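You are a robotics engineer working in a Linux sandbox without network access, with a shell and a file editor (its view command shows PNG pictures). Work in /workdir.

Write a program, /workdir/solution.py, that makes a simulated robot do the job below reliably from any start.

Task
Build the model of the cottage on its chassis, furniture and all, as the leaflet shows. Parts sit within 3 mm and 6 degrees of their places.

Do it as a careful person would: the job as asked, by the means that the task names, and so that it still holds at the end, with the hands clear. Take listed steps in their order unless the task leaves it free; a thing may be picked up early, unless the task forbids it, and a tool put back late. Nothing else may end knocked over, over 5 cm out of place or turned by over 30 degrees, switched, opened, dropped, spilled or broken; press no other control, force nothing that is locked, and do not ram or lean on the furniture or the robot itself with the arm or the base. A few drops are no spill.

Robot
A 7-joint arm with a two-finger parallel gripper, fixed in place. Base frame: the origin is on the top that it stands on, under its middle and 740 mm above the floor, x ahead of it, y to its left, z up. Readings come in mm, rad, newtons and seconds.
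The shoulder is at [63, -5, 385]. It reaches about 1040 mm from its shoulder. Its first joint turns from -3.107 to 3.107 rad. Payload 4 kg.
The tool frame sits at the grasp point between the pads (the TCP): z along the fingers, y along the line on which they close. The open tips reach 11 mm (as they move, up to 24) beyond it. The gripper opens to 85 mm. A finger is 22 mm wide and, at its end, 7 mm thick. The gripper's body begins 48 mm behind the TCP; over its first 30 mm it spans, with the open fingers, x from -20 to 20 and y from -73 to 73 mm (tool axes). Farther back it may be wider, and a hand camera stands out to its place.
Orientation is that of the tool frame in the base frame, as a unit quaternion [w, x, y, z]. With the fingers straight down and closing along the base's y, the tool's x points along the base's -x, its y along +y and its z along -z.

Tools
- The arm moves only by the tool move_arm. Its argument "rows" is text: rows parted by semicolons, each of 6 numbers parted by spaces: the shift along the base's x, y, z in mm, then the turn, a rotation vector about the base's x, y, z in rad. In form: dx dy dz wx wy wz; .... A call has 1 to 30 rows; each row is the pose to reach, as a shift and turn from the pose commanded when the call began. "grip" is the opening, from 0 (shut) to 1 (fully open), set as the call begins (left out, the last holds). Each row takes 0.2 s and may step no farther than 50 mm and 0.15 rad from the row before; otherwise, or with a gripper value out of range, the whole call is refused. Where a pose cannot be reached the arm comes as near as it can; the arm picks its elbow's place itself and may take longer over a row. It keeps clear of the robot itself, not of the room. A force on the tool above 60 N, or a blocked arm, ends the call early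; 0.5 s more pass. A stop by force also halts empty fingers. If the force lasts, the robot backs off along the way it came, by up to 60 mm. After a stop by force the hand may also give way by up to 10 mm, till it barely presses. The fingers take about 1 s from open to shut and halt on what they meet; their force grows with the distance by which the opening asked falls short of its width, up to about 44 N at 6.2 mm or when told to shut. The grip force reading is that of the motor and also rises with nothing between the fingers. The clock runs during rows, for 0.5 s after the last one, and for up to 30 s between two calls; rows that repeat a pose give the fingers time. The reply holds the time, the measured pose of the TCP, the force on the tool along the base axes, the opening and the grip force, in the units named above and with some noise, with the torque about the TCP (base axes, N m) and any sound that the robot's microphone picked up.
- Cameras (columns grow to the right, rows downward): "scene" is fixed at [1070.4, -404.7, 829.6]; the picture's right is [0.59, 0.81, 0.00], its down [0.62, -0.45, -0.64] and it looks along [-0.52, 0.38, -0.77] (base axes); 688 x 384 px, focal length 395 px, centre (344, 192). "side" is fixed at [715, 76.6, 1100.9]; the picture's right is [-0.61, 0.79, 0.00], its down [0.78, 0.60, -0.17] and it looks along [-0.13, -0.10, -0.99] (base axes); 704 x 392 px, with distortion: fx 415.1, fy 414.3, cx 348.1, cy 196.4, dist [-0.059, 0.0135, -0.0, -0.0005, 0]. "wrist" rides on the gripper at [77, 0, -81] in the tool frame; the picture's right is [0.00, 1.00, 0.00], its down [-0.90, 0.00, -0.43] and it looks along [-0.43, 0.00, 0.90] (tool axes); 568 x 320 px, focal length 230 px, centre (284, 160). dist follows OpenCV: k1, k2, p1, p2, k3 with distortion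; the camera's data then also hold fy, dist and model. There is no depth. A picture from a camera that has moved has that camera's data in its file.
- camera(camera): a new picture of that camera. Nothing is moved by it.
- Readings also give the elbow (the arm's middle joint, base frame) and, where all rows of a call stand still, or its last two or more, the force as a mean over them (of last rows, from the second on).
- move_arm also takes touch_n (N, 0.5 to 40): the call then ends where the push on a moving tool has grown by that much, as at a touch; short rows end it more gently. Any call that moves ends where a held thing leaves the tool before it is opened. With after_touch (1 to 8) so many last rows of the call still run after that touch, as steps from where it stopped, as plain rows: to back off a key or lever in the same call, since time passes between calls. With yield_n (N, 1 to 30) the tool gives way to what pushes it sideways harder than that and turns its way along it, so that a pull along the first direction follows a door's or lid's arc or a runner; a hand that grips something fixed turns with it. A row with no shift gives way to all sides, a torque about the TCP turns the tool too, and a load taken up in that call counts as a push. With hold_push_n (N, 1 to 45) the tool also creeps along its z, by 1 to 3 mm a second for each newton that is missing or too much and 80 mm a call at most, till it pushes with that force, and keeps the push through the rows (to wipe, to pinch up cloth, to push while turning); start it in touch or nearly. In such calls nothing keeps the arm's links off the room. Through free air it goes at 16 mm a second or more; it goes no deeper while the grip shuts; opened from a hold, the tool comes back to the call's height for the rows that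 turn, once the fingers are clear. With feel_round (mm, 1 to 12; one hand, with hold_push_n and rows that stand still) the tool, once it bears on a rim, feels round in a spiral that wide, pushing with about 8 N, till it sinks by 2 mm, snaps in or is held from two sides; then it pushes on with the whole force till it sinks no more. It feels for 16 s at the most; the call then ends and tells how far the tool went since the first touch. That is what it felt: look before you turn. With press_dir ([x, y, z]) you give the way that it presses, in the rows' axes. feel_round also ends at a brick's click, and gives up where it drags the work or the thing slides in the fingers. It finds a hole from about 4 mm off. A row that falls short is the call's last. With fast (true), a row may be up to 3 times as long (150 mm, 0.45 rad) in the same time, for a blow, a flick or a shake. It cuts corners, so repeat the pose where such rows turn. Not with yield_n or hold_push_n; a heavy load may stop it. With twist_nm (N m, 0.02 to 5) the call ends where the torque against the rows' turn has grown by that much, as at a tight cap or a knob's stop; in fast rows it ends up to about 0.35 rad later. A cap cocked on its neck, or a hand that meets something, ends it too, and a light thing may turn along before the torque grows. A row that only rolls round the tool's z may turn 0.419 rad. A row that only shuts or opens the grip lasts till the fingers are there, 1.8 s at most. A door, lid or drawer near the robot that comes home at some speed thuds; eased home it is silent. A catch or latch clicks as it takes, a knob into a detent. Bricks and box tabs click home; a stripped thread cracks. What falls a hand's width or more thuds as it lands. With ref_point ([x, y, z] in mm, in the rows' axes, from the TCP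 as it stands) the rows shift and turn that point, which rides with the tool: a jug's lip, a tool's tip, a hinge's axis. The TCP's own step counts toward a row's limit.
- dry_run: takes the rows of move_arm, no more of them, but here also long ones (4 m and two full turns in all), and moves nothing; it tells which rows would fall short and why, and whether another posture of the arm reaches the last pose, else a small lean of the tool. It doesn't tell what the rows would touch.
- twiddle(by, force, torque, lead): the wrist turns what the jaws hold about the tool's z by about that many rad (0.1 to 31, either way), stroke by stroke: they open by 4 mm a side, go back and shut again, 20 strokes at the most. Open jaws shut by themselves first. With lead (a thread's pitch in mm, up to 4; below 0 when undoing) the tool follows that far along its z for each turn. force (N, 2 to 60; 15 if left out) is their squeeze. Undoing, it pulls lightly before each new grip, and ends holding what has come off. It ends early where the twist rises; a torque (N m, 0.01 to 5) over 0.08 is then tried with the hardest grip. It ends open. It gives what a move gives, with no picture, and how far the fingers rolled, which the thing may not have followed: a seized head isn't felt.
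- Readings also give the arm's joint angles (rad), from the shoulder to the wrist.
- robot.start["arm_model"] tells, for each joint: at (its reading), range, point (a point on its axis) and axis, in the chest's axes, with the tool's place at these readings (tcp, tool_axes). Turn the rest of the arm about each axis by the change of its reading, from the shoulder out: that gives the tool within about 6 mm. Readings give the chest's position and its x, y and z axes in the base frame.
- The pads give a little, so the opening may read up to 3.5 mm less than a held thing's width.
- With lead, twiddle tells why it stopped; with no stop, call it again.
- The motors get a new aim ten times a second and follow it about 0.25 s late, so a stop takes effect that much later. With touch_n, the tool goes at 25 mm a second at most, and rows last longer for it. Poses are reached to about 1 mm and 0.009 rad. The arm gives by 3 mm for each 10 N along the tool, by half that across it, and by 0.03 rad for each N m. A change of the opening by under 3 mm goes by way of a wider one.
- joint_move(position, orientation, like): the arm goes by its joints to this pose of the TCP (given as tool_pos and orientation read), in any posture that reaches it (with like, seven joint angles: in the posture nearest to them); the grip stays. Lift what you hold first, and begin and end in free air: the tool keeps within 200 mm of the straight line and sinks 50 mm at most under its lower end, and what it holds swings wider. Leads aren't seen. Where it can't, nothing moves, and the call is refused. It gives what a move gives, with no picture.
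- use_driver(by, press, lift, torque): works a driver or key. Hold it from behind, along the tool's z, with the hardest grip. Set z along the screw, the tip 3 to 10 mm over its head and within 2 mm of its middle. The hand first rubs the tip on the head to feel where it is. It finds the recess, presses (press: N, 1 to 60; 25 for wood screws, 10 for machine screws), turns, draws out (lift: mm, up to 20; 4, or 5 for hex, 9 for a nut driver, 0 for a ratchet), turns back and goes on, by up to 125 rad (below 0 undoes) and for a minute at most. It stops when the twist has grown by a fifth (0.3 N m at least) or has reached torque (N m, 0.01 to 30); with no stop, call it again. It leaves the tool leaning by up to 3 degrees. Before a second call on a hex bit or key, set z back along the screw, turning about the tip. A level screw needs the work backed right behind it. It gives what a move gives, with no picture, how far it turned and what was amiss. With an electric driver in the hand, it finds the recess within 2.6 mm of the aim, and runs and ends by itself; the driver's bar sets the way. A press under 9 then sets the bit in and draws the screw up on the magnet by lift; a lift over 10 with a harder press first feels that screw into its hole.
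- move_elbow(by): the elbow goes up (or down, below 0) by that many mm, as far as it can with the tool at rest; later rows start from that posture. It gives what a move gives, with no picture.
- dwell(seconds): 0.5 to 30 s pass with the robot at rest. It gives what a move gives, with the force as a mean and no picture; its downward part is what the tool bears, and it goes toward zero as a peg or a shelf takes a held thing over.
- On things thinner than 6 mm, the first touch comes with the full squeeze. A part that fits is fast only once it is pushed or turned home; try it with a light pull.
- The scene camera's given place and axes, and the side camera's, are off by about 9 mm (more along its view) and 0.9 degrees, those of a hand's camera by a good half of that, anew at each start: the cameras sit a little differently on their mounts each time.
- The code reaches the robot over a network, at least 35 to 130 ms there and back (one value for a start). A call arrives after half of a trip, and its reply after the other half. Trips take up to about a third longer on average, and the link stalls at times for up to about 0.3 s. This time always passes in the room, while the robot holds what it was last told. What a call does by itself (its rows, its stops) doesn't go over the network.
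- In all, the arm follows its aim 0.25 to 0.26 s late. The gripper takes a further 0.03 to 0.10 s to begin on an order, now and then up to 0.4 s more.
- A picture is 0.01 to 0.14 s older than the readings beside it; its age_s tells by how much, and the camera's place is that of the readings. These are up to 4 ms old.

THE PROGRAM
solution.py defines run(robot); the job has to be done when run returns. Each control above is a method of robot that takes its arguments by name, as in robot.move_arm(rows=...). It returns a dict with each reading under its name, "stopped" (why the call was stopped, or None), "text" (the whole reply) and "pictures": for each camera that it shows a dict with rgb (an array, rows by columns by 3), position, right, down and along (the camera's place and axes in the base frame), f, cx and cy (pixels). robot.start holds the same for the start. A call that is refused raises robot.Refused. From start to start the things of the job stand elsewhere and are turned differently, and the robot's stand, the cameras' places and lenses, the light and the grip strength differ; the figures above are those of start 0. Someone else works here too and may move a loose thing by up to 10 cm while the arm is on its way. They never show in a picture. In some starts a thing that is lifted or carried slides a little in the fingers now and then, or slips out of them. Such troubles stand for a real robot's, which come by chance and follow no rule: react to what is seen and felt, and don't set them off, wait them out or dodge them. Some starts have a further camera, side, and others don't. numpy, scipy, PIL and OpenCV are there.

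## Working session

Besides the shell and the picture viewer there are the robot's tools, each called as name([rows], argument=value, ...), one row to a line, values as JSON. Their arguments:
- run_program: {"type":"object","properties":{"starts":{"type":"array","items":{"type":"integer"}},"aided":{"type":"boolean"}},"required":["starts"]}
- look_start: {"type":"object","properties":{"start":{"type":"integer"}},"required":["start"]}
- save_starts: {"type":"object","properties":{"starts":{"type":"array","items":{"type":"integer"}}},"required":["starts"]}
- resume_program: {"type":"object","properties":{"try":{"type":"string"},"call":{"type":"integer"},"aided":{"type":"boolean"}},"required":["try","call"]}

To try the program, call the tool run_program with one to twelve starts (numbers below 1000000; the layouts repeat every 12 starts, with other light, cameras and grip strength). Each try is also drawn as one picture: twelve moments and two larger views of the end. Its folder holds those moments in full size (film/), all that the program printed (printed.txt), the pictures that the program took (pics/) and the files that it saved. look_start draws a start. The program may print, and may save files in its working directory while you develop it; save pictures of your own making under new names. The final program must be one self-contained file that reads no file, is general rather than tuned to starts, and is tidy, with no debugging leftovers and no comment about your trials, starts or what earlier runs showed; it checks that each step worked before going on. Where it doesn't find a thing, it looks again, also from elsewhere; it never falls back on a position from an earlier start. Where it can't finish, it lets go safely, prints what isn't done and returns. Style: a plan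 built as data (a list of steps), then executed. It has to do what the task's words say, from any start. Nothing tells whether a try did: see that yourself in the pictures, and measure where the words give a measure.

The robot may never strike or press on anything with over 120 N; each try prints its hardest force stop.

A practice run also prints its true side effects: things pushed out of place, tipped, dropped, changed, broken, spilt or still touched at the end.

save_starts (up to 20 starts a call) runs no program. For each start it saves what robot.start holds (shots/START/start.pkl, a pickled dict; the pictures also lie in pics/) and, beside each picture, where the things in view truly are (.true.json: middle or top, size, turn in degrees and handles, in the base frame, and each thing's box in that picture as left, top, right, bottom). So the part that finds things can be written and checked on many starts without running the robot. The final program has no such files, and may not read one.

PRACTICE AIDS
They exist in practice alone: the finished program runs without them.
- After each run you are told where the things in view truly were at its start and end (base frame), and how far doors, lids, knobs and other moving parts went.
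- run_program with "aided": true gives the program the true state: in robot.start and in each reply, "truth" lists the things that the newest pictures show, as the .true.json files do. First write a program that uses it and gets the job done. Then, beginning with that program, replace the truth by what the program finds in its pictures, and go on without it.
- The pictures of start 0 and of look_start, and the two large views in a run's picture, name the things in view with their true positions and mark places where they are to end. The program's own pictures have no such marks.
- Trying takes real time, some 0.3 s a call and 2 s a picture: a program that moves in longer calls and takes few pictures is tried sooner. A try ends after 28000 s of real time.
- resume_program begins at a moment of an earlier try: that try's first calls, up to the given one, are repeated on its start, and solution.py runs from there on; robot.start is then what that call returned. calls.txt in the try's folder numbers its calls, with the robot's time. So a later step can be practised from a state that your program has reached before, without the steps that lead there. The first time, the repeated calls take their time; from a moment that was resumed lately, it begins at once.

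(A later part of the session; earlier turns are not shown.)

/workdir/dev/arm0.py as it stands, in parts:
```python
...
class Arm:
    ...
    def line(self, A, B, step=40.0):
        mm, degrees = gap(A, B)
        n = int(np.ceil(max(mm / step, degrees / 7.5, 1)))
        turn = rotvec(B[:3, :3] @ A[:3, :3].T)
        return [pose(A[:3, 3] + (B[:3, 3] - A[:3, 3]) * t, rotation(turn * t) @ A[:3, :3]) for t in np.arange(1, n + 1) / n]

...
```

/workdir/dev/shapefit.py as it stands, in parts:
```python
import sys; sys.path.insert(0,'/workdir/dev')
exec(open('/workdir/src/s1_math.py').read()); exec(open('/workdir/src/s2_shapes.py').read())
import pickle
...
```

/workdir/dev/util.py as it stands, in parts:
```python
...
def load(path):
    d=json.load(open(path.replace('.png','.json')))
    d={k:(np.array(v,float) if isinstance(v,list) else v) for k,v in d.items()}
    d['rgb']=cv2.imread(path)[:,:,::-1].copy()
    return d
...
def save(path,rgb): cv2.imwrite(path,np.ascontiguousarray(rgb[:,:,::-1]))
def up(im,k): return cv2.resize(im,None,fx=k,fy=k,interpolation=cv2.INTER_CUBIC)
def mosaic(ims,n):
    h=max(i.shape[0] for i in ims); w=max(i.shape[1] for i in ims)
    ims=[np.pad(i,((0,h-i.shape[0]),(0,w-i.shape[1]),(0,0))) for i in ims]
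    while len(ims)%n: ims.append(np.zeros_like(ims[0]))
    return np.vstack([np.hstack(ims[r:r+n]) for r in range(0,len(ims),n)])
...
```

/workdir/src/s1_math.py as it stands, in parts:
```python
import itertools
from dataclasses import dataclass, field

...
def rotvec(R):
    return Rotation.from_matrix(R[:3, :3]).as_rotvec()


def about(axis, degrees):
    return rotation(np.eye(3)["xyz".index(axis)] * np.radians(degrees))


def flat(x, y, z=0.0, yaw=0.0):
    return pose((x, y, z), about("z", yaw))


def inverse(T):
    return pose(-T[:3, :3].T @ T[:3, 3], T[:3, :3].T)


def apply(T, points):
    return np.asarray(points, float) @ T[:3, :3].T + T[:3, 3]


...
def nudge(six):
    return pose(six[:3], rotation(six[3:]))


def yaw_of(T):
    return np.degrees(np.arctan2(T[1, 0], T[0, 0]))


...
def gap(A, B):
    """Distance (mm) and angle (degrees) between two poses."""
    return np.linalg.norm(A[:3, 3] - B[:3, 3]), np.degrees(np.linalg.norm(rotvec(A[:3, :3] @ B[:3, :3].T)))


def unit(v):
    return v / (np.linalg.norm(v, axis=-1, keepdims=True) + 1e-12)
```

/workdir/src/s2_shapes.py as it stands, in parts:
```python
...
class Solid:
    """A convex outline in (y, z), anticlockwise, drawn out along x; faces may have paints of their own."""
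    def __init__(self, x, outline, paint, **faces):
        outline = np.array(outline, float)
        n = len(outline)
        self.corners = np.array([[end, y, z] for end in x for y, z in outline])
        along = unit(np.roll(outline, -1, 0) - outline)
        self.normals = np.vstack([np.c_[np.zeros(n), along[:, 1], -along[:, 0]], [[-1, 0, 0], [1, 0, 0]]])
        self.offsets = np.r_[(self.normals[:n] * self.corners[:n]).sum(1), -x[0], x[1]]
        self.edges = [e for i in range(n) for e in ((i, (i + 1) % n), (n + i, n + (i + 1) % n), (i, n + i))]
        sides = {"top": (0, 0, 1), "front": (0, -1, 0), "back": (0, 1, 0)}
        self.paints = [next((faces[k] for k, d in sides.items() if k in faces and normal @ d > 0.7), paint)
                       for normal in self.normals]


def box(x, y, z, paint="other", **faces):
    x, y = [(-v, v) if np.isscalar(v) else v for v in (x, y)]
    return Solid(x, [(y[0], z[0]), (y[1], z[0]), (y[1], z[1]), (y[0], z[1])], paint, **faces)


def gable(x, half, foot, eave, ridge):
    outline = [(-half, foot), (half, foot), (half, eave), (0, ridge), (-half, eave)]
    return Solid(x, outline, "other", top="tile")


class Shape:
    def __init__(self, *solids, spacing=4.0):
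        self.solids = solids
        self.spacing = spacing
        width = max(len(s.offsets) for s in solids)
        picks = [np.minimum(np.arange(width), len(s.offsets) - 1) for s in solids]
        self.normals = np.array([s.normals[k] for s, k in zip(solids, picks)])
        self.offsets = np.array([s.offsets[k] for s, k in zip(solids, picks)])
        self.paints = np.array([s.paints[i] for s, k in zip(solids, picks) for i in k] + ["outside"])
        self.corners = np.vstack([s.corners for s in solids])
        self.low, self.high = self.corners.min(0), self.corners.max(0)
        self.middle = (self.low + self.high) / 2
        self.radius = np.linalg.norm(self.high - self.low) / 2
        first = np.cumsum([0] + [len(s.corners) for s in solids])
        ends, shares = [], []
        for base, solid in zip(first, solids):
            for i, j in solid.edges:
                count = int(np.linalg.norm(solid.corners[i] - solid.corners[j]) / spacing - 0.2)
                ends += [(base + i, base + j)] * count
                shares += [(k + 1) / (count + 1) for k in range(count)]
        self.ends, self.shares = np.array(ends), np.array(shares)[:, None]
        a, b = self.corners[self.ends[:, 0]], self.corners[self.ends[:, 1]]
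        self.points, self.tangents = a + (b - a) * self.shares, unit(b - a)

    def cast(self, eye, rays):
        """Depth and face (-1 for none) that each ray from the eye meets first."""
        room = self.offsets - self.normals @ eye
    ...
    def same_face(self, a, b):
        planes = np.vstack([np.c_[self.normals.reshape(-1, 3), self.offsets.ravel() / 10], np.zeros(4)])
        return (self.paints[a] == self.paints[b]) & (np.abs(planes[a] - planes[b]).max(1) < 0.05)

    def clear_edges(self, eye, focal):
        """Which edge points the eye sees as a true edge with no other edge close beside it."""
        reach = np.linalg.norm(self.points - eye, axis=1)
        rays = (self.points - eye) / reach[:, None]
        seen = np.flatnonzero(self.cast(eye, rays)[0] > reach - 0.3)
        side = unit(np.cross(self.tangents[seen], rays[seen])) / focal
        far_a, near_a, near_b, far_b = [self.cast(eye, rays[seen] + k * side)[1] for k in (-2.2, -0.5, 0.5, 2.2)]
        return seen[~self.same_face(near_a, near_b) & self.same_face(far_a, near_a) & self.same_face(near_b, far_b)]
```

View /tmp/a.png

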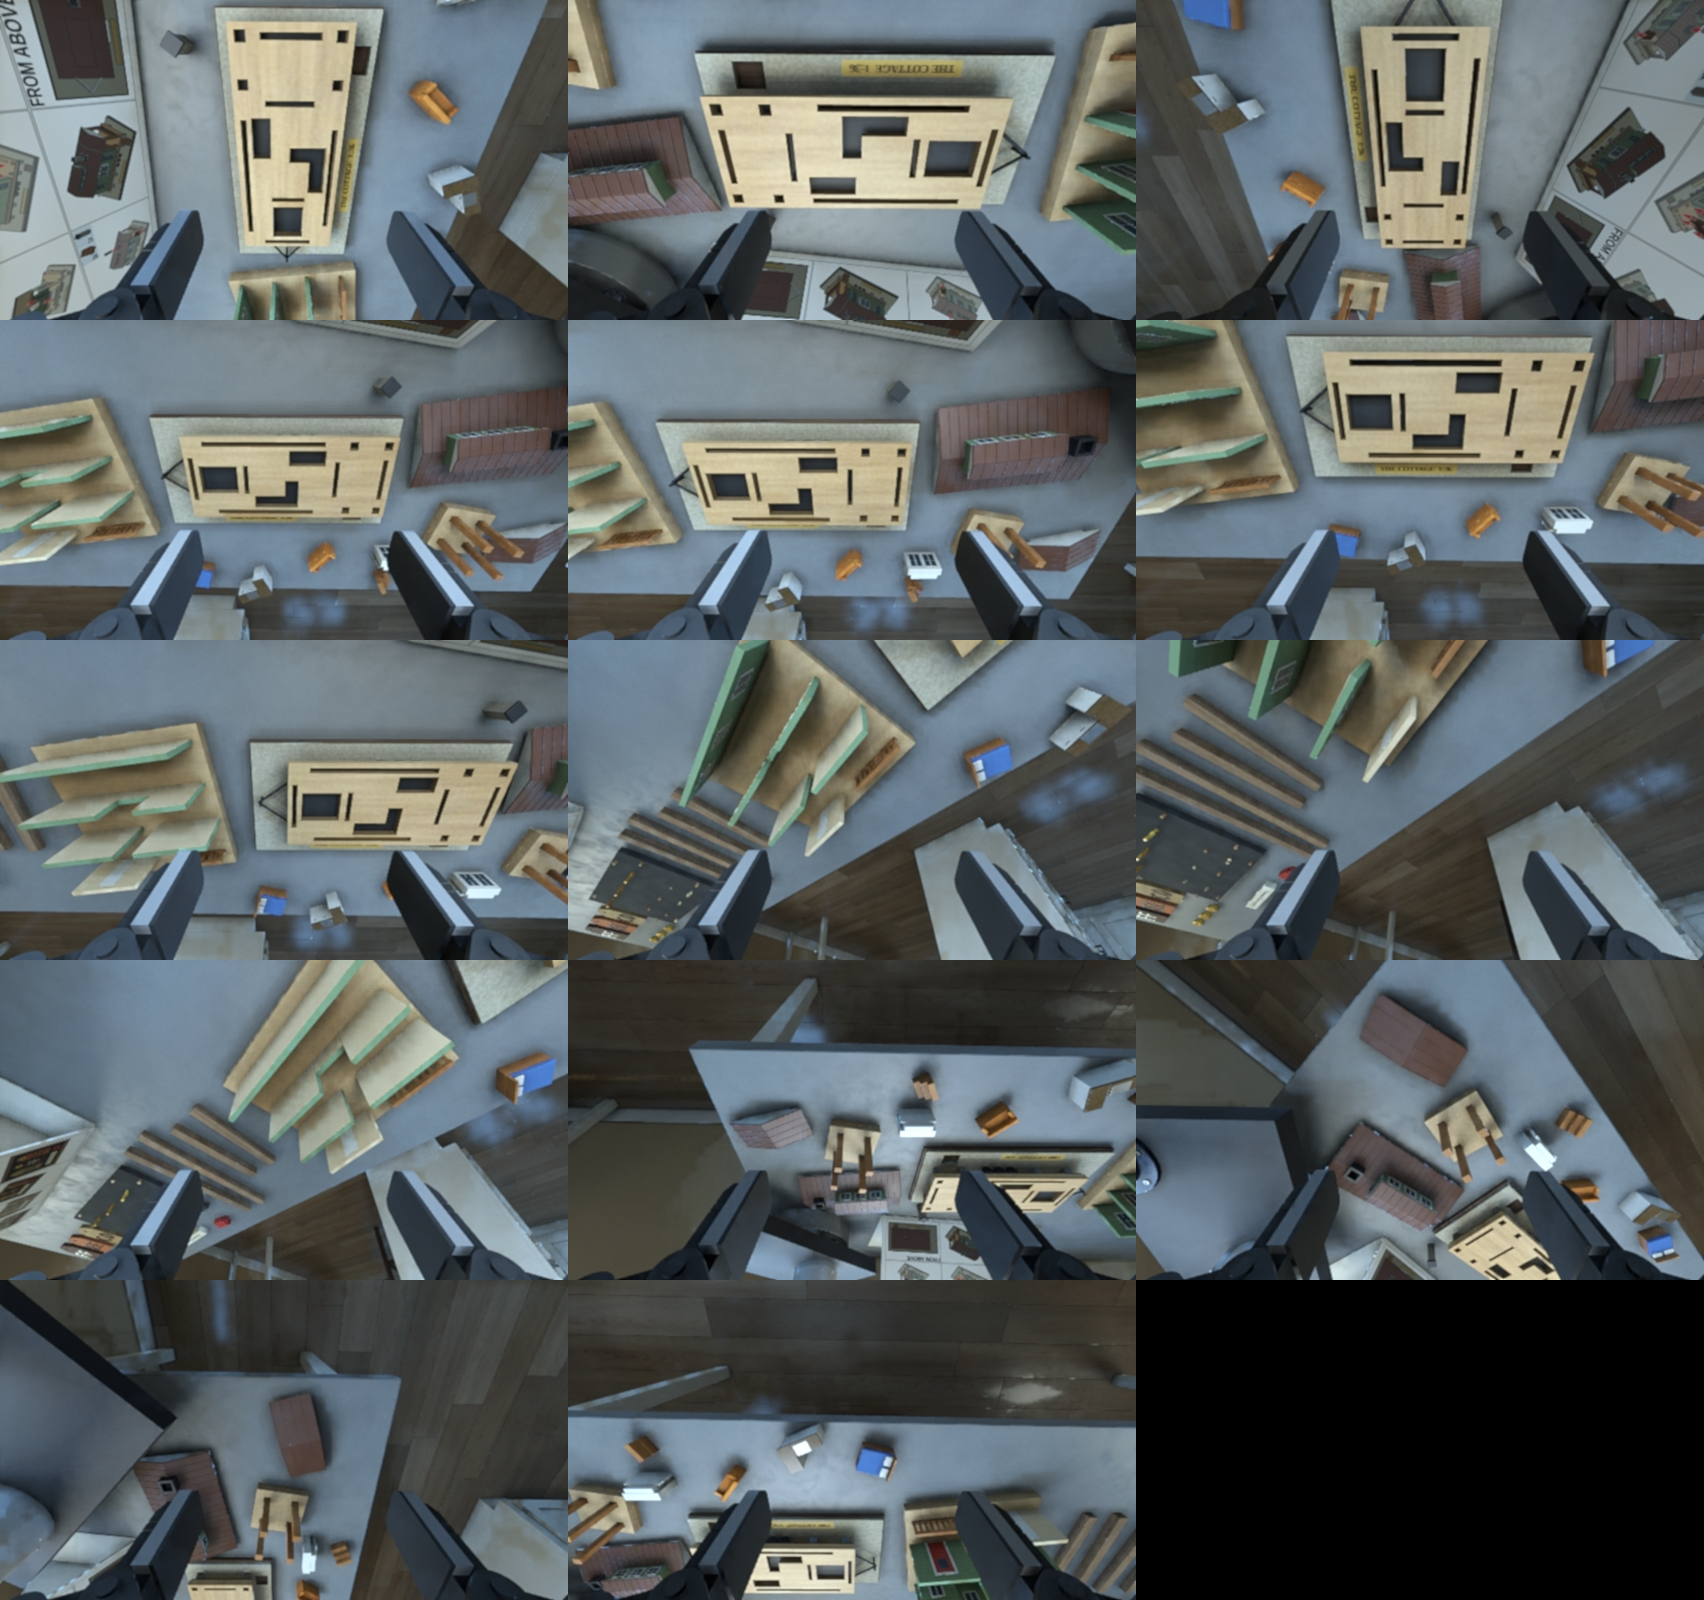

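```bash
cd /workdir
python - <<'E'
import re
s=open('/workdir/src/s2_shapes.py').read()
s=s.replace('''                       for normal in self.normals]

''','''                       for normal in self.normals]

    def moved(self, T):
        other = copy.copy(self)
        other.corners, other.normals = apply(T, self.corners), self.normals @ T[:3, :3].T
        other.offsets = self.offsets + other.normals @ T[:3, 3]
        return other

''',1)
s=s.replace('''def gable(x, half, foot, eave, ridge):
    outline = [(-half, foot), (half, foot), (half, eave), (0, ridge), (-half, eave)]
    return Solid(x, outline, "other", top="tile")
''','''def gable(x, half, foot, eave, ridge):
    outline = [(-half, foot), (half, foot), (half, eave), (0, ridge), (-half, eave)]
    return Solid(x, outline, "other", top="tile")


def hollow(x, y, length, width, z):
    """The mouth of a pocket for a part of that length and width."""
    a, b = length / 2 + 0.3, width / 2 + 0.3
    return box((x - a, x + a), (y - b, y + b), (z, z + 0.02), "hole")
''')
s=s[:s.index('    def clear_edges')]+'''    def clear_edges(self, eye, focal):
        """The edge points that the eye sees with no other edge close by, and the paints on their two sides."""
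        reach = np.linalg.norm(self.points - eye, axis=1)
        rays = (self.points - eye) / reach[:, None]
        seen = np.flatnonzero(self.cast(eye, rays)[0] > reach - 0.3)
        side = unit(np.cross(rays[seen], self.tangents[seen])) / focal
        far_a, near_a, near_b, far_b = [self.cast(eye, rays[seen] + k * side)[1] for k in (-2.2, -0.5, 0.5, 2.2)]
        clear = ~self.same_face(near_a, near_b) & self.same_face(far_a, near_a) & self.same_face(near_b, far_b)
        return seen[clear], self.paints[near_a[clear]], self.paints[near_b[clear]]


@dataclass(eq=False)
class Body:
    """A shape at a pose."""
    shape: Shape
    pose: np.ndarray

    @property
    def middle(self):
        return apply(self.pose, self.shape.middle)

    def distance(self, points):
        local = apply(inverse(self.pose), points)
        rough = np.maximum(self.shape.low - local, local - self.shape.high).max(1)
        near = rough < 30
        rough[near] = self.shape.distance(local[near])
        return rough

    def clearance(self, other):
        apart = np.linalg.norm(self.middle - other.middle) - self.shape.radius - other.shape.radius
        if apart > 30:
            return apart
        return min(a.distance(apply(b.pose, b.shape.cloud)).min() for a, b in ((self, other), (other, self)))

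    def hides(self, eye, points):
        """Which of the points this body hides from the eye."""
        reach = np.linalg.norm(points - eye, axis=1)
        rays = (points - eye) / reach[:, None]
        hidden = np.linalg.norm(np.cross(rays, self.middle - eye), axis=1) < self.shape.radius
        depth = self.shape.cast(apply(inverse(self.pose), eye), rays[hidden] @ self.pose[:3, :3])[0]
        hidden[hidden] = depth < reach[hidden] - 0.7
        return hidden


def joined(*bodies, spacing=5.0):
    """One body from several, in the frame of the first."""
    origin = inverse(bodies[0].pose)
    solids = [solid.moved(origin @ body.pose) for body in bodies for solid in body.shape.solids]
    return Body(Shape(*solids, spacing=spacing), bodies[0].pose)
'''
s=s.replace('''unit(b - a)

    def cast''','''unit(b - a)
        self.cloud = np.vstack([self.corners, self.points])

    def cast''')
open('/workdir/src/s2_shapes.py','w').write(s)
s=open('/workdir/src/s1_math.py').read()
s=s.replace('import itertools\n','import copy\nimport functools\nimport itertools\n')
open('/workdir/src/s1_math.py','w').write(s)
E
cat > src/s3_kit.py <<'E'

# ---------------------------------------------------------------- the kit (origins: middle of the underside)

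DECK = 46.0
FLOOR = DECK - 10
SQUARE = [(1, 1), (1, -1), (-1, 1), (-1, -1)]


@dataclass(frozen=True)
class Grip:
    """Where the pads take a part: their middle, the height of their tips, the axis they close on, the width."""
    x: float
    y: float
    tips: float
    axis: str
    width: float
    cost: float = 0.0


@dataclass(frozen=True, eq=False)
class Kind:
    shape: Shape
    grips: list
    symmetry: int = 1


def panel(tab, spans, paint="lime", **faces):
    faces = faces or {"front": "green", "back": "beige"}
    return Shape(box(tab / 2, 3, (0, 10)), *[box(x, 3, (10, top), paint, **faces) for x, top in spans])


def panel_grips(top, *places):
    return [Grip(x, 0, top - 24, "y", 6, 3 * rank) for rank, x in enumerate(places)]


BED = Kind(Shape(box(24, 19, (0, 23), "brown"), box((-24, -21), 19, (23, 36), "brown"),
                 box((-21, 23.6), 18.6, (23, 26), "blue"), box((-19.3, -10.2), (2.4, 16.8), (26, 28), "white"),
                 box((-19.3, -10.2), (-16.8, -2.4), (26, 28), "white"), spacing=3),
           [Grip(0, 0, 13.5, "y", 38), Grip(0, 0, 13.5, "x", 48, 4)])
KITCHEN = Kind(Shape(box(29, (-20, -2), (0, 34), "white", top="counter"),
                     box((11, 29), (-2, 20), (0, 34), "white", top="counter"), spacing=3),
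               [Grip(-6, -11, 14, "y", 18), Grip(0, -10, 14, "x", 58, 4), Grip(19, 0, 14, "y", 40, 8)])
SOFA = Kind(Shape(box(23, 10, (0, 21), "orange"), box(23, (4, 10), (21, 32.5), "orange"),
                  box((18.5, 23), (-10, 4), (21, 26.5), "orange"), box((-23, -18.5), (-10, 4), (21, 26.5), "orange"),
                  spacing=3),
            [Grip(0, 0, 13, "y", 20), Grip(0, 0, 13, "x", 46, 4)])
WINDOW = Kind(Shape(box(26, (-11.3, 1.3), (0, 38), "white", front="glazing"), box(20.2, (1.3, 9), (0, 30), "white"),
                    box(26, (9, 12), (0, 30), "white"), spacing=3),
              [Grip(0, 0.35, 14, "y", 23.3), Grip(0, -12, 16, "x", 52, 25)])
STAIR = Kind(Shape(box(14, 12, (0, 14), "brown"), box(14, (-4, 12), (14, 22), "brown"),
                   box(14, (4, 12), (22, 30), "brown"), spacing=3),
             [Grip(0, 0, 13, "x", 28)])
CHIMNEY = Kind(Shape(box(7, 7, (0, 34), "stone"), box(8.5, 8.5, (34, 38), "dark"), spacing=3),
               [Grip(0, 0, 18, "y", 17)], symmetry=4)
PORCH_ROOF = Kind(Shape(gable((-28, 28), 60, 6.5, 9.5, 28.5), box(16, 40, (0, 6.5))),
                  [Grip(0, 0, 9, "x", 56)], symmetry=2)
MAIN_ROOF = Kind(Shape(gable((-100, 100), 60, 7, 9, 28), box(88, 44, (0, 7)), box((-70, 30), 20, (15, 45), "other"),
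                       gable((-72.3, 32.5), 22.8, 45, 47.3, 53.2), box((55, 77), 11, (20, 39), "dark"),
                       hollow(66, 0, 14, 14, 39), spacing=5),
                 [Grip(0, 0, 27, "y", 45.6)])
POST = Kind(Shape(box(5, 5, (0, 78), "brown"), spacing=3), [Grip(0, 0, 54, "y", 10)], symmetry=4)
LONG_WALL = Kind(panel(150, [(95, 78)]), panel_grips(78, 0, 25, -25))
NOTCHED_WALL = Kind(panel(130, [((-95, -6), 78), ((-6, 36), 40), ((36, 95), 78)]), panel_grips(78, -22, -40, 52))
END_WALL = Kind(panel(60, [(44.5, 78)]), panel_grips(78, 0, 20, -20))
ENTRANCE_WALL = Kind(panel(50, [(44.5, 78)]), panel_grips(78, 0, 20, -20))
PARTITION = Kind(panel(40, [(44.5, 70)], "cream", top="cream"), panel_grips(70, 0, 20, -20))
RAILING = Kind(panel(56, [(39, 38)], "other", top="brown"), panel_grips(40, 0, 15, -15), symmetry=2)

POCKETS = [(0, 48, 150, 6), (0, -48, 130, 6), (-92, 0, 6, 60), (-24, 0, 6, 40), (92, 0, 6, 50), (152, 0, 6, 56),
           (-59, 0, 48, 38), (54, 30, 46, 20), (15, -32, 58, 18), (35, -21, 18, 40),
           *[(131 + 21 * i, 46 * j, 10, 10) for i, j in SQUARE]]
CHASSIS = Shape(box((-150, 180), (-92, 76), (0, 16), top="gravel"), box((-100, 163), 57, (FLOOR, DECK), "wood"),
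                hollow(131, -71, 28, 24, 16), *[hollow(*pocket, DECK) for pocket in POCKETS])
RACK = Shape(box(105, 105, (0, 18), "wood"), spacing=5)
POST_STAND = Shape(box(40, 40, (0, 18), "wood"))
LEAFLET = Shape(Solid((-215, 215), [(0, 0), (150, 0), (150, 268)], "other", front="paper"), spacing=12)


@dataclass(frozen=True)
class Step:
    """One part: where it ends on the chassis, and the holder it waits in (if any) with its place there."""
    name: str
    kind: Kind
    place: tuple
    holder: str = ""
    slot: tuple = ()


PLAN = [
    Step("sofa", SOFA, (54, 30, FLOOR, 0)),
    Step("kitchen", KITCHEN, (15, -21, FLOOR, 0)),
    Step("bed", BED, (-59, 0, FLOOR, 0)),
    Step("entrance wall", ENTRANCE_WALL, (92, 0, FLOOR, 90), "rack", (57, -25, 8)),
    Step("end wall", END_WALL, (-92, 0, FLOOR, -90), "rack", (-57, -25, 8)),
    Step("partition", PARTITION, (-24, 0, FLOOR, 90), "rack", (-57, -80, 8)),
    Step("notched wall", NOTCHED_WALL, (0, -48, FLOOR, 0), "rack", (0, 30, 8)),
    Step("long wall", LONG_WALL, (0, 48, FLOOR, 180), "rack", (0, 85, 8)),
    Step("railing", RAILING, (152, 0, FLOOR, 90), "rack", (57, -80, 8)),
    *[Step(f"post {n + 1}", POST, (131 + 21 * i, 46 * j, FLOOR, 0), "post stand", (22 * i, 22 * j, 8))
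      for n, (i, j) in enumerate(SQUARE)],
    Step("window", WINDOW, (15, -53.15, FLOOR + 40, 0)),
    Step("porch roof", PORCH_ROOF, (131, 0, FLOOR + 71.5, 0)),
    Step("main roof", MAIN_ROOF, (0, 0, FLOOR + 71, 0)),
    Step("steps", STAIR, (131, -71, 6, 0)),
    Step("chimney", CHIMNEY, (66, 0, FLOOR + 100, 0)),
]


# ---------------------------------------------------------------- the hand (tool frame)

DOWN = np.diag([-1.0, 1.0, -1.0])
MOUNT = pose((77, 0, -82), about("y", -25.45) @ about("z", 90))


def tip_reach(opening):
    """How far the finger tips stand out beyond the TCP."""
    return np.sqrt(57.15 ** 2 - (opening / 2 - 5.4) ** 2) - 32.5


@functools.lru_cache(maxsize=None)
def fingers(opening):
    a, tip = opening / 2, tip_reach(opening)
    right = [box(11, (a, a + 7.5), (tip - 38, tip)),
             Solid((-13.5, 13.5), [(a + 2, tip - 50), (a + 31, tip - 57), (a + 31, tip - 45), (a + 7.5, tip - 24)], "other"),
             Solid((-20, 20), [(8, -78), (73, -78), (73, -48), (a + 13, tip - 40), (a + 2, tip - 40)], "other")]
    return Shape(*right, *[solid.moved(flat(0, 0, 0, 180)) for solid in right], spacing=6)


PALM = Shape(box(20, 45, (-78, -48)), box(44, 44, (-310, -78)), box((40, 102), 17, (-115, -68)),
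             box((-77, -37), 22, (-132, -78)), box((40, 102), 50, (-178, -128)), spacing=12)
E
cat > src/s4_vision.py <<'E'

# ---------------------------------------------------------------- pictures

class Lens:
    """What all pictures of one camera share: how it sits on its mount, and its colour cast."""

    def __init__(self, mount):
        self.mount = mount
        self.cast = np.zeros(3)


class View:
    """A picture with the pose of what carried the camera, and the fingers that were in front of it."""

    def __init__(self, picture, lens, carrier=np.eye(4), opening=None):
        self.lens, self.carrier = lens, carrier
        self.focal, self.centre = picture["f"], np.array([picture["cx"], picture["cy"]], float)
        self.light = ((np.asarray(picture["rgb"]) / 255.0) ** 2.2).astype(np.float32)
        self.size = np.array(self.light.shape[1::-1])
        self.covers = [] if opening is None else [Body(fingers(round(opening)), carrier)]
        self.free = np.ones(self.light.shape[:2], np.uint8)
        for solid in (solid for body in self.covers for solid in body.shape.solids):
            outline = cv2.convexHull(self.pixels(apply(carrier, solid.corners)).astype(np.int32))
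            cv2.fillConvexPoly(self.free, outline, 0)
        self.free = cv2.erode(self.free, np.ones((9, 9), np.uint8))

    @property
    def pose(self):
        return self.carrier @ self.lens.mount

    @property
    def eye(self):
        return self.pose[:3, 3]

    def pixels(self, points):
        q = apply(inverse(self.pose), points)
        return q[..., :2] / np.maximum(q[..., 2:], 1.0) * self.focal + self.centre

    def inside(self, uv, margin=5):
        return ((uv > margin) & (uv < self.size - margin)).all(-1)

    def shows(self, points):
        uv = self.pixels(points)
        return self.inside(uv) & (lookup(self.free, uv) > 0)


def lookup(image, uv):
    u, v = [np.clip(uv[..., i], 0, image.shape[1 - i] - 1).astype(np.intp) for i in (0, 1)]
    return image[v, u]


@dataclass
class Edges:
    """Points on a shape's edges and where one view shows them, measured across the edge."""
    points: np.ndarray
    found: np.ndarray
    across: np.ndarray
    weight: np.ndarray


def find_edges(view, body, radius, others=()):
    shape, T = body.shape, body.pose
    picked, before, after = shape.clear_edges(apply(inverse(T), view.eye), view.focal)
    points, tangents = apply(T, shape.points[picked]), shape.tangents[picked] @ T[:3, :3].T
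    uv = view.pixels(points)
    along = view.pixels(points + tangents * shape.spacing / 2) - uv
    keep = view.inside(uv, radius + 3) & (np.linalg.norm(along, axis=1) > 0.6)
    side = np.cross(points - view.eye, tangents) * 2.5 / view.focal
    for other, sign in itertools.product([*view.covers, *others], (1, -1)):
        keep[keep] = ~other.hides(view.eye, (points + sign * side)[keep])
    brighter = ((before == "hole").astype(int) - (after == "hole"))[keep]
    points, uv, along = shape.points[picked][keep], uv[keep], along[keep]
    across = unit(np.c_[-along[:, 1], along[:, 0]])
    if not len(points):
        return Edges(points, uv, across, np.zeros(0))
    offsets = np.arange(-radius - 1.5, radius + 1.51, 0.25)
    grid = uv[:, None] + offsets[:, None] * across[:, None] - 0.5
    profile = np.mean([cv2.remap(view.light, (grid + share * along[:, None]).astype(np.float32), None, cv2.INTER_LINEAR)
                       for share in (-0.7, -0.35, 0, 0.35, 0.7)], axis=0)
    change, offsets = profile[:, 6:] - profile[:, :-6], offsets[3:-3]
    step = np.linalg.norm(change, axis=2) * (change.sum(2) * brighter[:, None] >= 0)
    contrast = step / (np.linalg.norm(profile[:, 6:] + profile[:, :-6], axis=2) / 2 + 0.02)
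    peak = np.zeros(step.shape, bool)
    peak[:, 1:-1] = (step[:, 1:-1] >= step[:, 2:]) & (step[:, 1:-1] > step[:, :-2])
    contrast = np.minimum(contrast, 0.6) * peak
    rows, best = np.arange(len(step)), (contrast * np.exp(-0.8 * (offsets / radius) ** 2)).argmax(1)
    crest = np.clip(step - 0.7 * step[rows, best, None], 0, None) * (np.abs(offsets - offsets[best, None]) < 1.1)
    offset = crest @ offsets / (crest.sum(1) + 1e-9)
    return Edges(points, uv + offset[:, None] * across, across, np.clip((contrast[rows, best] - 0.08) / 0.25, 0, 1))


def misfit(view, edges, T, frame):
    """Pixel errors of the edges, and their rates for a nudge of the body (in a frame) and of the camera."""
    camera = view.pose
    points = apply(T, edges.points)
    q = apply(inverse(camera), points)
    error = ((view.pixels(points) - edges.found) * edges.across).sum(1)
    rate = np.c_[edges.across, -(edges.across * q[:, :2]).sum(1) / q[:, 2]] * view.focal / q[:, 2:]
    turned = rate @ camera[:3, :3].T @ frame[:3, :3]
    return error, np.c_[turned, np.cross(apply(inverse(frame), points), turned)], -np.c_[rate, np.cross(q, rate)]


def robust(error, edges, scale):
    return edges.weight ** 2 / (1 + (error / scale) ** 2) ** 2


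ON_TABLE = (10, 10, 0, 0, 0, 10)


@dataclass
class Fit:
    """A fitted pose, the share of the expected edges that were found there, and how many were expected."""
    pose: np.ndarray
    share: float
    count: int


def fit(views, body, others=(), slack=ON_TABLE, frame=None, radii=(4, 2.5, 1.5)):
    """Move a body onto its edges in the views; slack is how far (mm, degrees) it may be off along a frame's axes."""
    frame = body.pose if frame is None else frame
    spread = np.r_[slack[:3], np.radians(slack[3:])]
    T, moved = body.pose, np.zeros(6)
    for radius in radii:
        edges = [find_edges(view, Body(body.shape, T), radius, others) for view in views]
        for scale in (radius, radius / 2, radius / 3, radius / 3):
            normal, pull = np.eye(6), -moved
            for view, seen in zip(views, edges):
                error, rates, _ = misfit(view, seen, T, frame)
                weighted = (rates * spread).T * robust(error, seen, scale)
                normal, pull = normal + weighted @ (rates * spread), pull - weighted @ error
            moved = moved + np.linalg.solve(normal, pull)
            T = frame @ nudge(moved * spread) @ inverse(frame) @ body.pose
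    hits = np.concatenate([seen.weight * np.exp(-(misfit(view, seen, T, frame)[0] / 0.8) ** 2)
                           for view, seen in zip(views, edges)])
    return Fit(T, hits.sum() / (len(hits) + 5), len(hits))


def calibrate(views, shape, guesses):
    """Fit the camera's mount together with the pose of a body on the table, from a guess of it for each view."""
    lens, T = views[0].lens, guesses[0]
    spread = np.r_[100, 100, 0, 0, 0, 1, 10, 10, 10, 0.02, 0.02, 0.02]
    for radius in (2.5, 2.5, 1.5, 1.5):
        edges = [find_edges(view, Body(shape, guess), radius) for view, guess in zip(views, guesses)]
        for scale in (50, 10, 2, 1, 0.5, 0.5):
            normal, pull = np.eye(12), np.zeros(12)
            for view, seen in zip(views, edges):
                error, *rates = misfit(view, seen, T, T)
                rates = np.hstack(rates) * spread
                weighted = rates.T * robust(error, seen, scale)
                normal, pull = normal + weighted @ rates, pull - weighted @ error
            change = np.linalg.solve(normal, pull) * spread
            T, lens.mount = T @ nudge(change[:6]), lens.mount @ nudge(change[6:])
        guesses = [T] * len(views)
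    return fit(views, Body(shape, T), radii=(1.5,))
E
cat > dev/lib.py <<'E'
import sys,os,glob,pickle,time; sys.path.insert(0,'/workdir/dev')
for _f in sorted(glob.glob('/workdir/src/s*.py')): exec(compile(open(_f).read(),_f,'exec'))
from util import save, up, mosaic
np.set_printoptions(suppress=True,linewidth=200,precision=2)
def tool_pose(reply):
    w, x, y, z = reply["orientation"]
    return pose(reply["tool_pos"], Rotation.from_quat([x, y, z, w]).as_matrix())
def rgb(v): return (np.clip(v.light,0,1)**(1/2.2)*255+.5).astype(np.uint8)
def campose(p):
    u,_,vt=np.linalg.svd(np.array([p['right'],p['down'],p['along']]).T); return pose(p['position'],u@vt)
def survey_log(k):
    L=pickle.load(open(glob.glob(f'/workdir/runs/0[01][09]_start{k}/log.pkl')[0],'rb'))
    lens=Lens(MOUNT.copy()); V=[View(l,lens,tool_pose(l),l['grip']) for l in L[1:]]
    return L,View(L[0],Lens(campose(L[0]))),V
def draw(v,bodies,K=2,crop=None,col=(255,0,255),size=None):
    im=rgb(v); lo=np.zeros(2,int)
    if crop is not None:
        c=v.pixels(apply(crop.pose,crop.shape.corners)); lo=np.clip(c.min(0)-8,0,v.size-12).astype(int); hi=np.clip(c.max(0)+8,lo+12,v.size).astype(int)
        im=im[lo[1]:hi[1],lo[0]:hi[0]]
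        if size: K=size/(hi-lo).max()
    im=up(im,K)
    for b in bodies:
        P=apply(b.pose,b.shape.points); vis=~b.hides(v.eye,P)
        for u in (v.pixels(P[vis])-lo)*K:
            if np.abs(u).max()<5000: cv2.circle(im,tuple(u.astype(int)),1 if K>=2 else 0,col,-1)
    return im
E
cat > dev/v1.py <<'E'
exec(open('/workdir/dev/lib.py').read())
out={}
for k in range(12):
    L,S,V=survey_log(k); H=L[0]['house']; t=time.time()
    cal=[v for v,l in zip(V,L[1:]) if l['tag']=='cal']
    G=[fit([v],Body(CHASSIS,H),slack=(15,15,8,1,1,3),radii=(12,8,5,3,2)) for v in cal]
    f=calibrate(cal,CHASSIS,[g.pose for g in G])
    d=inverse(MOUNT)@V[0].lens.mount; e=inverse(H)@f.pose
    per=[inverse(f.pose)@fit([v],Body(CHASSIS,f.pose),radii=(2,1.5)).pose for v in V[:7]]
    print(k,[round(g.share,2) for g in G],round(f.share,2),f.count,d[:3,3],np.degrees(rotvec(d)),e[:2,3],round(yaw_of(e),2),'per',np.abs([p[:2,3] for p in per]).max(1),round(time.time()-t,1))
    out[k]=(V[0].lens.mount,f.pose)
pickle.dump(out,open('/workdir/dev/cal12.pkl','wb'))
save('/tmp/a.png',mosaic([draw(v,[Body(CHASSIS,f.pose)]+v.covers,1.5) for v in V[:4]],2))
E
python dev/v1.py
```

```text
0 [np.float64(0.75), np.float64(0.84), np.float64(0.81), np.float64(0.82)] 0.65 4715 [-4.49  5.08  2.01] [-0.04 -0.25 -0.15] [0.49 1.  ] -0.22 per [0.06 0.33 0.04 0.36 0.39 0.21 0.33] 3.0
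1 [np.float64(0.83), np.float64(0.84), np.float64(0.89), np.float64(0.76)] 0.82 4524 [ 0.78 -2.12 -0.59] [-0.22  0.46  0.24] [ 0.04 -0.23] 0.38 per [0.07 0.02 0.07 0.08 1.14 4.71 0.  ] 3.0
2 [np.float64(0.8), np.float64(0.82), np.float64(0.89), np.float64(0.75)] 0.8 4556 [ 5.98 -6.05 -2.42] [-0.23 -0.33  2.51] [-0.38  0.68] -1.47 per [0.06 0.14 0.06 0.09 2.93 5.17 1.88] 3.0
3 [np.float64(0.84), np.float64(0.84), np.float64(0.85), np.float64(0.76)] 0.8 4554 [1.44 1.71 1.72] [-0.31  0.37 -1.17] [ 0.09 -0.26] 0.9 per [0.18 0.1  0.07 0.09 1.3  5.09 3.56] 2.8
4 [np.float64(0.84), np.float64(0.76), np.float64(0.84), np.float64(0.83)] 0.81 4544 [-2.82  0.42 -0.82] [ 0.29 -0.16 -0.02] [-0.38 -0.47] -0.32 per [0.24 0.14 0.06 0.1  0.   0.   0.51] 3.1
5 [np.float64(0.84), np.float64(0.77), np.float64(0.84), np.float64(0.83)] 0.81 4593 [ 1.59  0.29 -0.42] [0.1  0.03 1.11] [-0.47  0.03] -0.56 per [0.16 0.08 0.1  0.07 2.31 4.2  3.61] 3.6
6 [np.float64(0.82), np.float64(0.84), np.float64(0.9), np.float64(0.77)] 0.79 4533 [ 1.83 -5.87 -1.33] [-0.54  0.21  0.06] [-0.46  0.11] 0.19 per [0.2  0.14 0.1  0.1  4.44 0.95 0.  ] 3.6
7 [np.float64(0.84), np.float64(0.83), np.float64(0.86), np.float64(0.78)] 0.81 4567 [-3.69  3.51  1.75] [-0.05  0.05 -1.48] [ 0.57 -0.58] 0.8 per [0.13 0.08 0.04 0.03 4.1  1.64 4.14] 3.3
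8 [np.float64(0.84), np.float64(0.83), np.float64(0.85), np.float64(0.78)] 0.82 4428 [0.72 5.32 3.11] [-0.28  0.44 -1.  ] [-0.13 -0.16] 0.86 per [0.21 0.12 0.09 0.1  2.   2.81 6.23] 3.3
9 [np.float64(0.82), np.float64(0.84), np.float64(0.83), np.float64(0.76)] 0.8 4617 [ 5.35  0.06 -0.44] [ 0.14 -0.15  1.67] [-0.02  0.35] -0.91 per [0.11 0.08 0.05 0.06 0.   4.39 0.12] 3.0
10 [np.float64(0.85), np.float64(0.82), np.float64(0.87), np.float64(0.78)] 0.75 4725 [-3.76 -0.85  2.33] [-1.05  0.28  0.53] [0.31 0.76] -0.33 per [0.28 0.16 0.29 0.13 1.2  2.78 1.83] 2.8
11 [np.float64(0.84), np.float64(0.82), np.float64(0.91), np.float64(0.77)] 0.84 4422 [-3.61 -4.59 -3.63] [ 0.54 -0.04  0.39] [-0.11 -0.61] -0.31 per [0.11 0.08 0.06 0.11 1.81 0.22 2.54] 3.2
```

View /tmp/a.png

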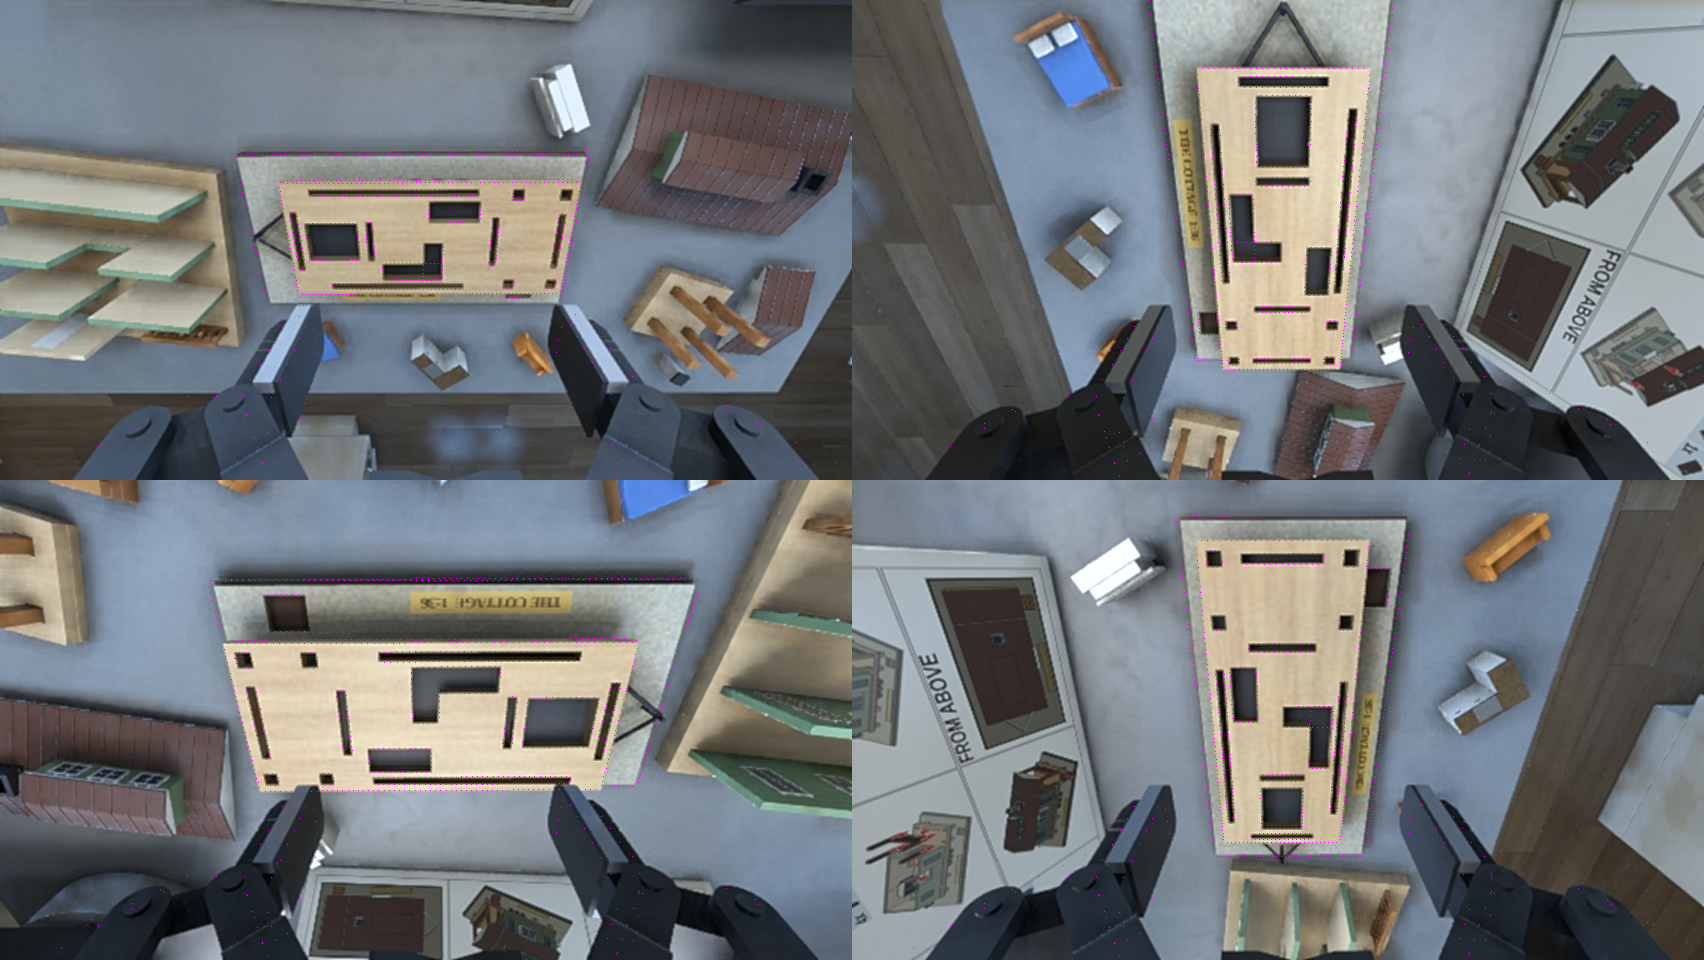

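```bash
cd /workdir; cat > dev/v1.py <<'E'
exec(open('/workdir/dev/lib.py').read())
out={}
for k in range(12):
    L,S,V=survey_log(k); H=L[0]['house']; t=time.time()
    cal=[v for v,l in zip(V,L[1:]) if v.shows(apply(H,[(x,y,46) for x in (-90,0,80,150) for y in (-50,50)])).mean()>.7]
    G=[fit([v],Body(CHASSIS,H),slack=(15,15,8,1,1,3),radii=(12,8,5,3,2)) for v in cal]
    f=calibrate([v for v,g in zip(cal,G) if g.share>.6],CHASSIS,[g.pose for g in G if g.share>.6])
    d=inverse(MOUNT)@V[0].lens.mount; e=inverse(H)@f.pose
    per=[inverse(f.pose)@fit([v],Body(CHASSIS,f.pose),radii=(2,1.5)).pose for v in cal]
    print(k,np.array([g.share for g in G]),round(f.share,2),d[:3,3],np.degrees(rotvec(d)),e[:2,3],round(yaw_of(e),2),'per',np.abs([p[:2,3] for p in per]).max(1),np.abs([yaw_of(p) for p in per]).max().round(2))
    out[k]=(V[0].lens.mount,f.pose)
pickle.dump(out,open('/workdir/dev/cal12.pkl','wb'))
E
python dev/v1.py
```

```text
0 [0.75 0.84 0.81 0.82 0.72 0.82 0.78] 0.65 [-5.11  6.61  2.29] [ 0.28 -0.12 -0.07] [0.55 1.1 ] -0.15 per [0.16 0.27 0.15 0.52 0.45 0.08 0.38] 0.29
1 [0.83 0.84 0.89 0.76 0.85 0.79 0.89] 0.81 [ 1.77 -1.93 -0.49] [-0.19  0.27  0.49] [-0.06 -0.05] 0.07 per [0.11 0.18 0.09 0.01 0.16 0.15 0.16] 0.12
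2 [0.8  0.82 0.89 0.75 0.73 0.9  0.77 0.79 0.84] 0.76 [ 3.83 -4.99 -2.74] [0.05 0.12 0.95] [-0.07  0.02] 0.16 per [0.25 0.64 0.14 0.31 1.8  0.39 0.64 0.18 0.11] 0.58
3 [0.84 0.84 0.85 0.76 0.8  0.74 0.8  0.86] 0.76 [2.48 1.88 1.73] [-0.3   0.12 -0.35] [0.07 0.25] 0.07 per [0.03 0.26 0.21 0.13 3.08 2.54 0.16 0.15] 0.69
4 [0.84 0.76 0.84 0.83 0.75 0.85 0.81 0.91] 0.82 [-2.91  0.32 -0.88] [ 0.26 -0.15 -0.1 ] [-0.34 -0.55] -0.22 per [0.29 0.08 0.08 0.1  0.17 0.14 0.17 0.2 ] 0.17
5 [0.84 0.77 0.84 0.83 0.78 0.84 0.8 ] 0.8 [ 0.28  1.15 -0.44] [0.28 0.32 0.35] [-0.31 -0.34] 0.24 per [0.25 0.06 0.08 0.23 0.21 0.28 0.2 ] 0.38
6 [0.82 0.84 0.9  0.77 0.85 0.83 0.91] 0.78 [ 2.54 -5.12 -1.31] [-0.36  0.04  0.2 ] [-0.38  0.32] 0.03 per [0.3  0.34 0.09 0.12 0.35 0.21 0.25] 0.19
7 [0.84 0.83 0.86 0.78 0.84 0.78 0.77 0.84 0.86] 0.73 [-2.2   2.79  1.59] [-0.2  -0.31 -0.14] [0.46 0.07] -0.55 per [0.02 0.24 0.26 0.16 1.55 0.65 0.37 0.16 0.29] 0.37
8 [0.84 0.83 0.85 0.78 0.8  0.82 0.78 0.83 0.87] 0.79 [1.71 4.91 3.06] [-0.38  0.22 -0.46] [-0.21  0.1 ] 0.29 per [0.12 0.2  0.17 0.17 0.75 0.47 0.05 0.07 0.07] 0.3
9 [0.82 0.84 0.83 0.76 0.77 0.9  0.84 0.81] 0.81 [ 3.89 -0.13 -0.43] [0.09 0.17 0.83] [ 0.09 -0.05] -0.03 per [0.26 0.08 0.07 0.16 0.31 0.16 0.21 0.09] 0.2
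10 [0.85 0.82 0.87 0.78 0.42 0.81 0.85] 0.74 [-3.47  0.41  2.15] [-0.81  0.23  0.26] [0.25 0.74] -0.1 per [0.17 0.23 0.18 0.17 0.3  0.46 0.15] 0.59
11 [0.84 0.82 0.91 0.77 0.74 0.91 0.83 0.79] 0.84 [-4.08 -4.47 -3.59] [0.56 0.07 0.01] [-0.06 -0.81] 0.03 per [0.15 0.12 0.09 0.11 0.76 0.17 0.09 0.11] 0.15
```

```bash
cd /workdir; cat > dev/v2.py <<'E'
exec(open('/workdir/dev/lib.py').read())
C=pickle.load(open('/workdir/dev/cal12.pkl','rb'))
ims=[]
for k in range(12):
    L,S,V=survey_log(k); V[0].lens.mount,H=C[k]
    print(k,L[0]['f'],'dist' in L[0],L[1]['f'],'dist' in L[1],L[1]['rgb'].shape,L[0]['rgb'].shape, np.array([gap(campose(l),tool_pose(l)@MOUNT)[0] for l in L[1:]]), gap(campose(L[1]),tool_pose(L[1])@MOUNT)[1].round(2))
    for kk,i in ((0,0),(0,3),(3,None),(2,None),(7,None),(10,1)):
        if kk!=k: continue
        cal=[v for v in V if v.shows(apply(H,[(x,y,46) for x in (-90,0,80,150) for y in (-50,50)])).mean()>.7]
        v=cal[4 if i is None else i]; e=find_edges(v,Body(CHASSIS,H),2.5); err=misfit(v,e,H,H)[0]
        im=up(rgb(v),1.5)
        for p,n,r,w in zip(v.pixels(apply(H,e.points)),e.across,err,e.weight):
            if w>.5: cv2.line(im,tuple((p*1.5).astype(int)),tuple((p*1.5-n*r*10).astype(int)),(255,0,255))
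        ims.append(im)
save('/tmp/a.png',mosaic(ims,2))
E
python dev/v2.py
```

```text
0 394.7 False 229.7 False (320, 568, 3) (384, 688, 3) [0.88 0.9  0.77 0.69 0.68 0.85 0.55 0.86 0.59 0.9  1.11 0.91 0.83 0.98] 0.12
1 434.8 False 229.7 False (320, 568, 3) (384, 688, 3) [0.48 0.47 0.86 0.87 0.96 1.17 0.58 0.25 0.71 0.52 0.64 0.64 0.91 0.64] 0.07
2 527.5 False 229.7 False (320, 568, 3) (384, 688, 3) [1.13 0.72 0.93 0.86 0.93 1.24 0.68 0.83 0.74 1.05 1.04 1.04 0.55 1.12] 0.13
3 492.4 False 229.7 False (320, 568, 3) (384, 688, 3) [0.78 1.29 1.08 0.77 0.7  0.71 0.68 0.65 0.78 1.01 0.65 0.63 0.86 0.75] 0.04
4 524.8 False 229.7 False (320, 568, 3) (384, 688, 3) [0.7  0.8  0.45 0.47 0.78 0.69 0.76 0.77 0.83 0.53 0.51 0.77 0.72 0.46] 0.16
5 527.5 False 229.7 False (320, 568, 3) (384, 688, 3) [0.67 0.72 0.75 0.74 0.8  0.63 0.62 0.52 0.8  0.49 0.55 0.55 0.46 0.88] 0.1
6 527.5 False 229.7 False (320, 568, 3) (384, 688, 3) [0.71 0.83 0.61 0.77 0.22 0.6  0.95 0.59 0.89 0.63 0.92 0.77 0.43 0.69] 0.03
7 452.7 False 229.7 False (320, 568, 3) (384, 688, 3) [0.88 0.47 1.07 1.09 1.4  0.91 0.81 0.78 1.24 0.52 0.5  0.96 0.76 0.86] 0.09
8 527.5 False 229.7 False (320, 568, 3) (384, 688, 3) [0.62 0.73 1.02 0.76 0.7  0.86 0.41 0.7  0.63 0.66 0.69 0.66 0.58 0.54] 0.08
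9 527.5 False 229.7 False (320, 568, 3) (384, 688, 3) [1.   0.86 0.5  0.84 0.85 0.84 1.06 0.75 0.85 0.87 0.97 1.03 0.88 0.85] 0.14
10 448.1 False 229.7 False (320, 568, 3) (384, 688, 3) [0.68 1.02 0.75 0.4  0.21 0.65 0.82 0.69 0.89 0.87 0.57 0.62 0.53 0.39] 0.06
11 421.1 False 229.7 False (320, 568, 3) (384, 688, 3) [1.12 1.35 1.41 1.42 1.58 1.47 1.22 1.09 1.57 1.33 0.84 0.89 0.93 1.09] 0.06
```

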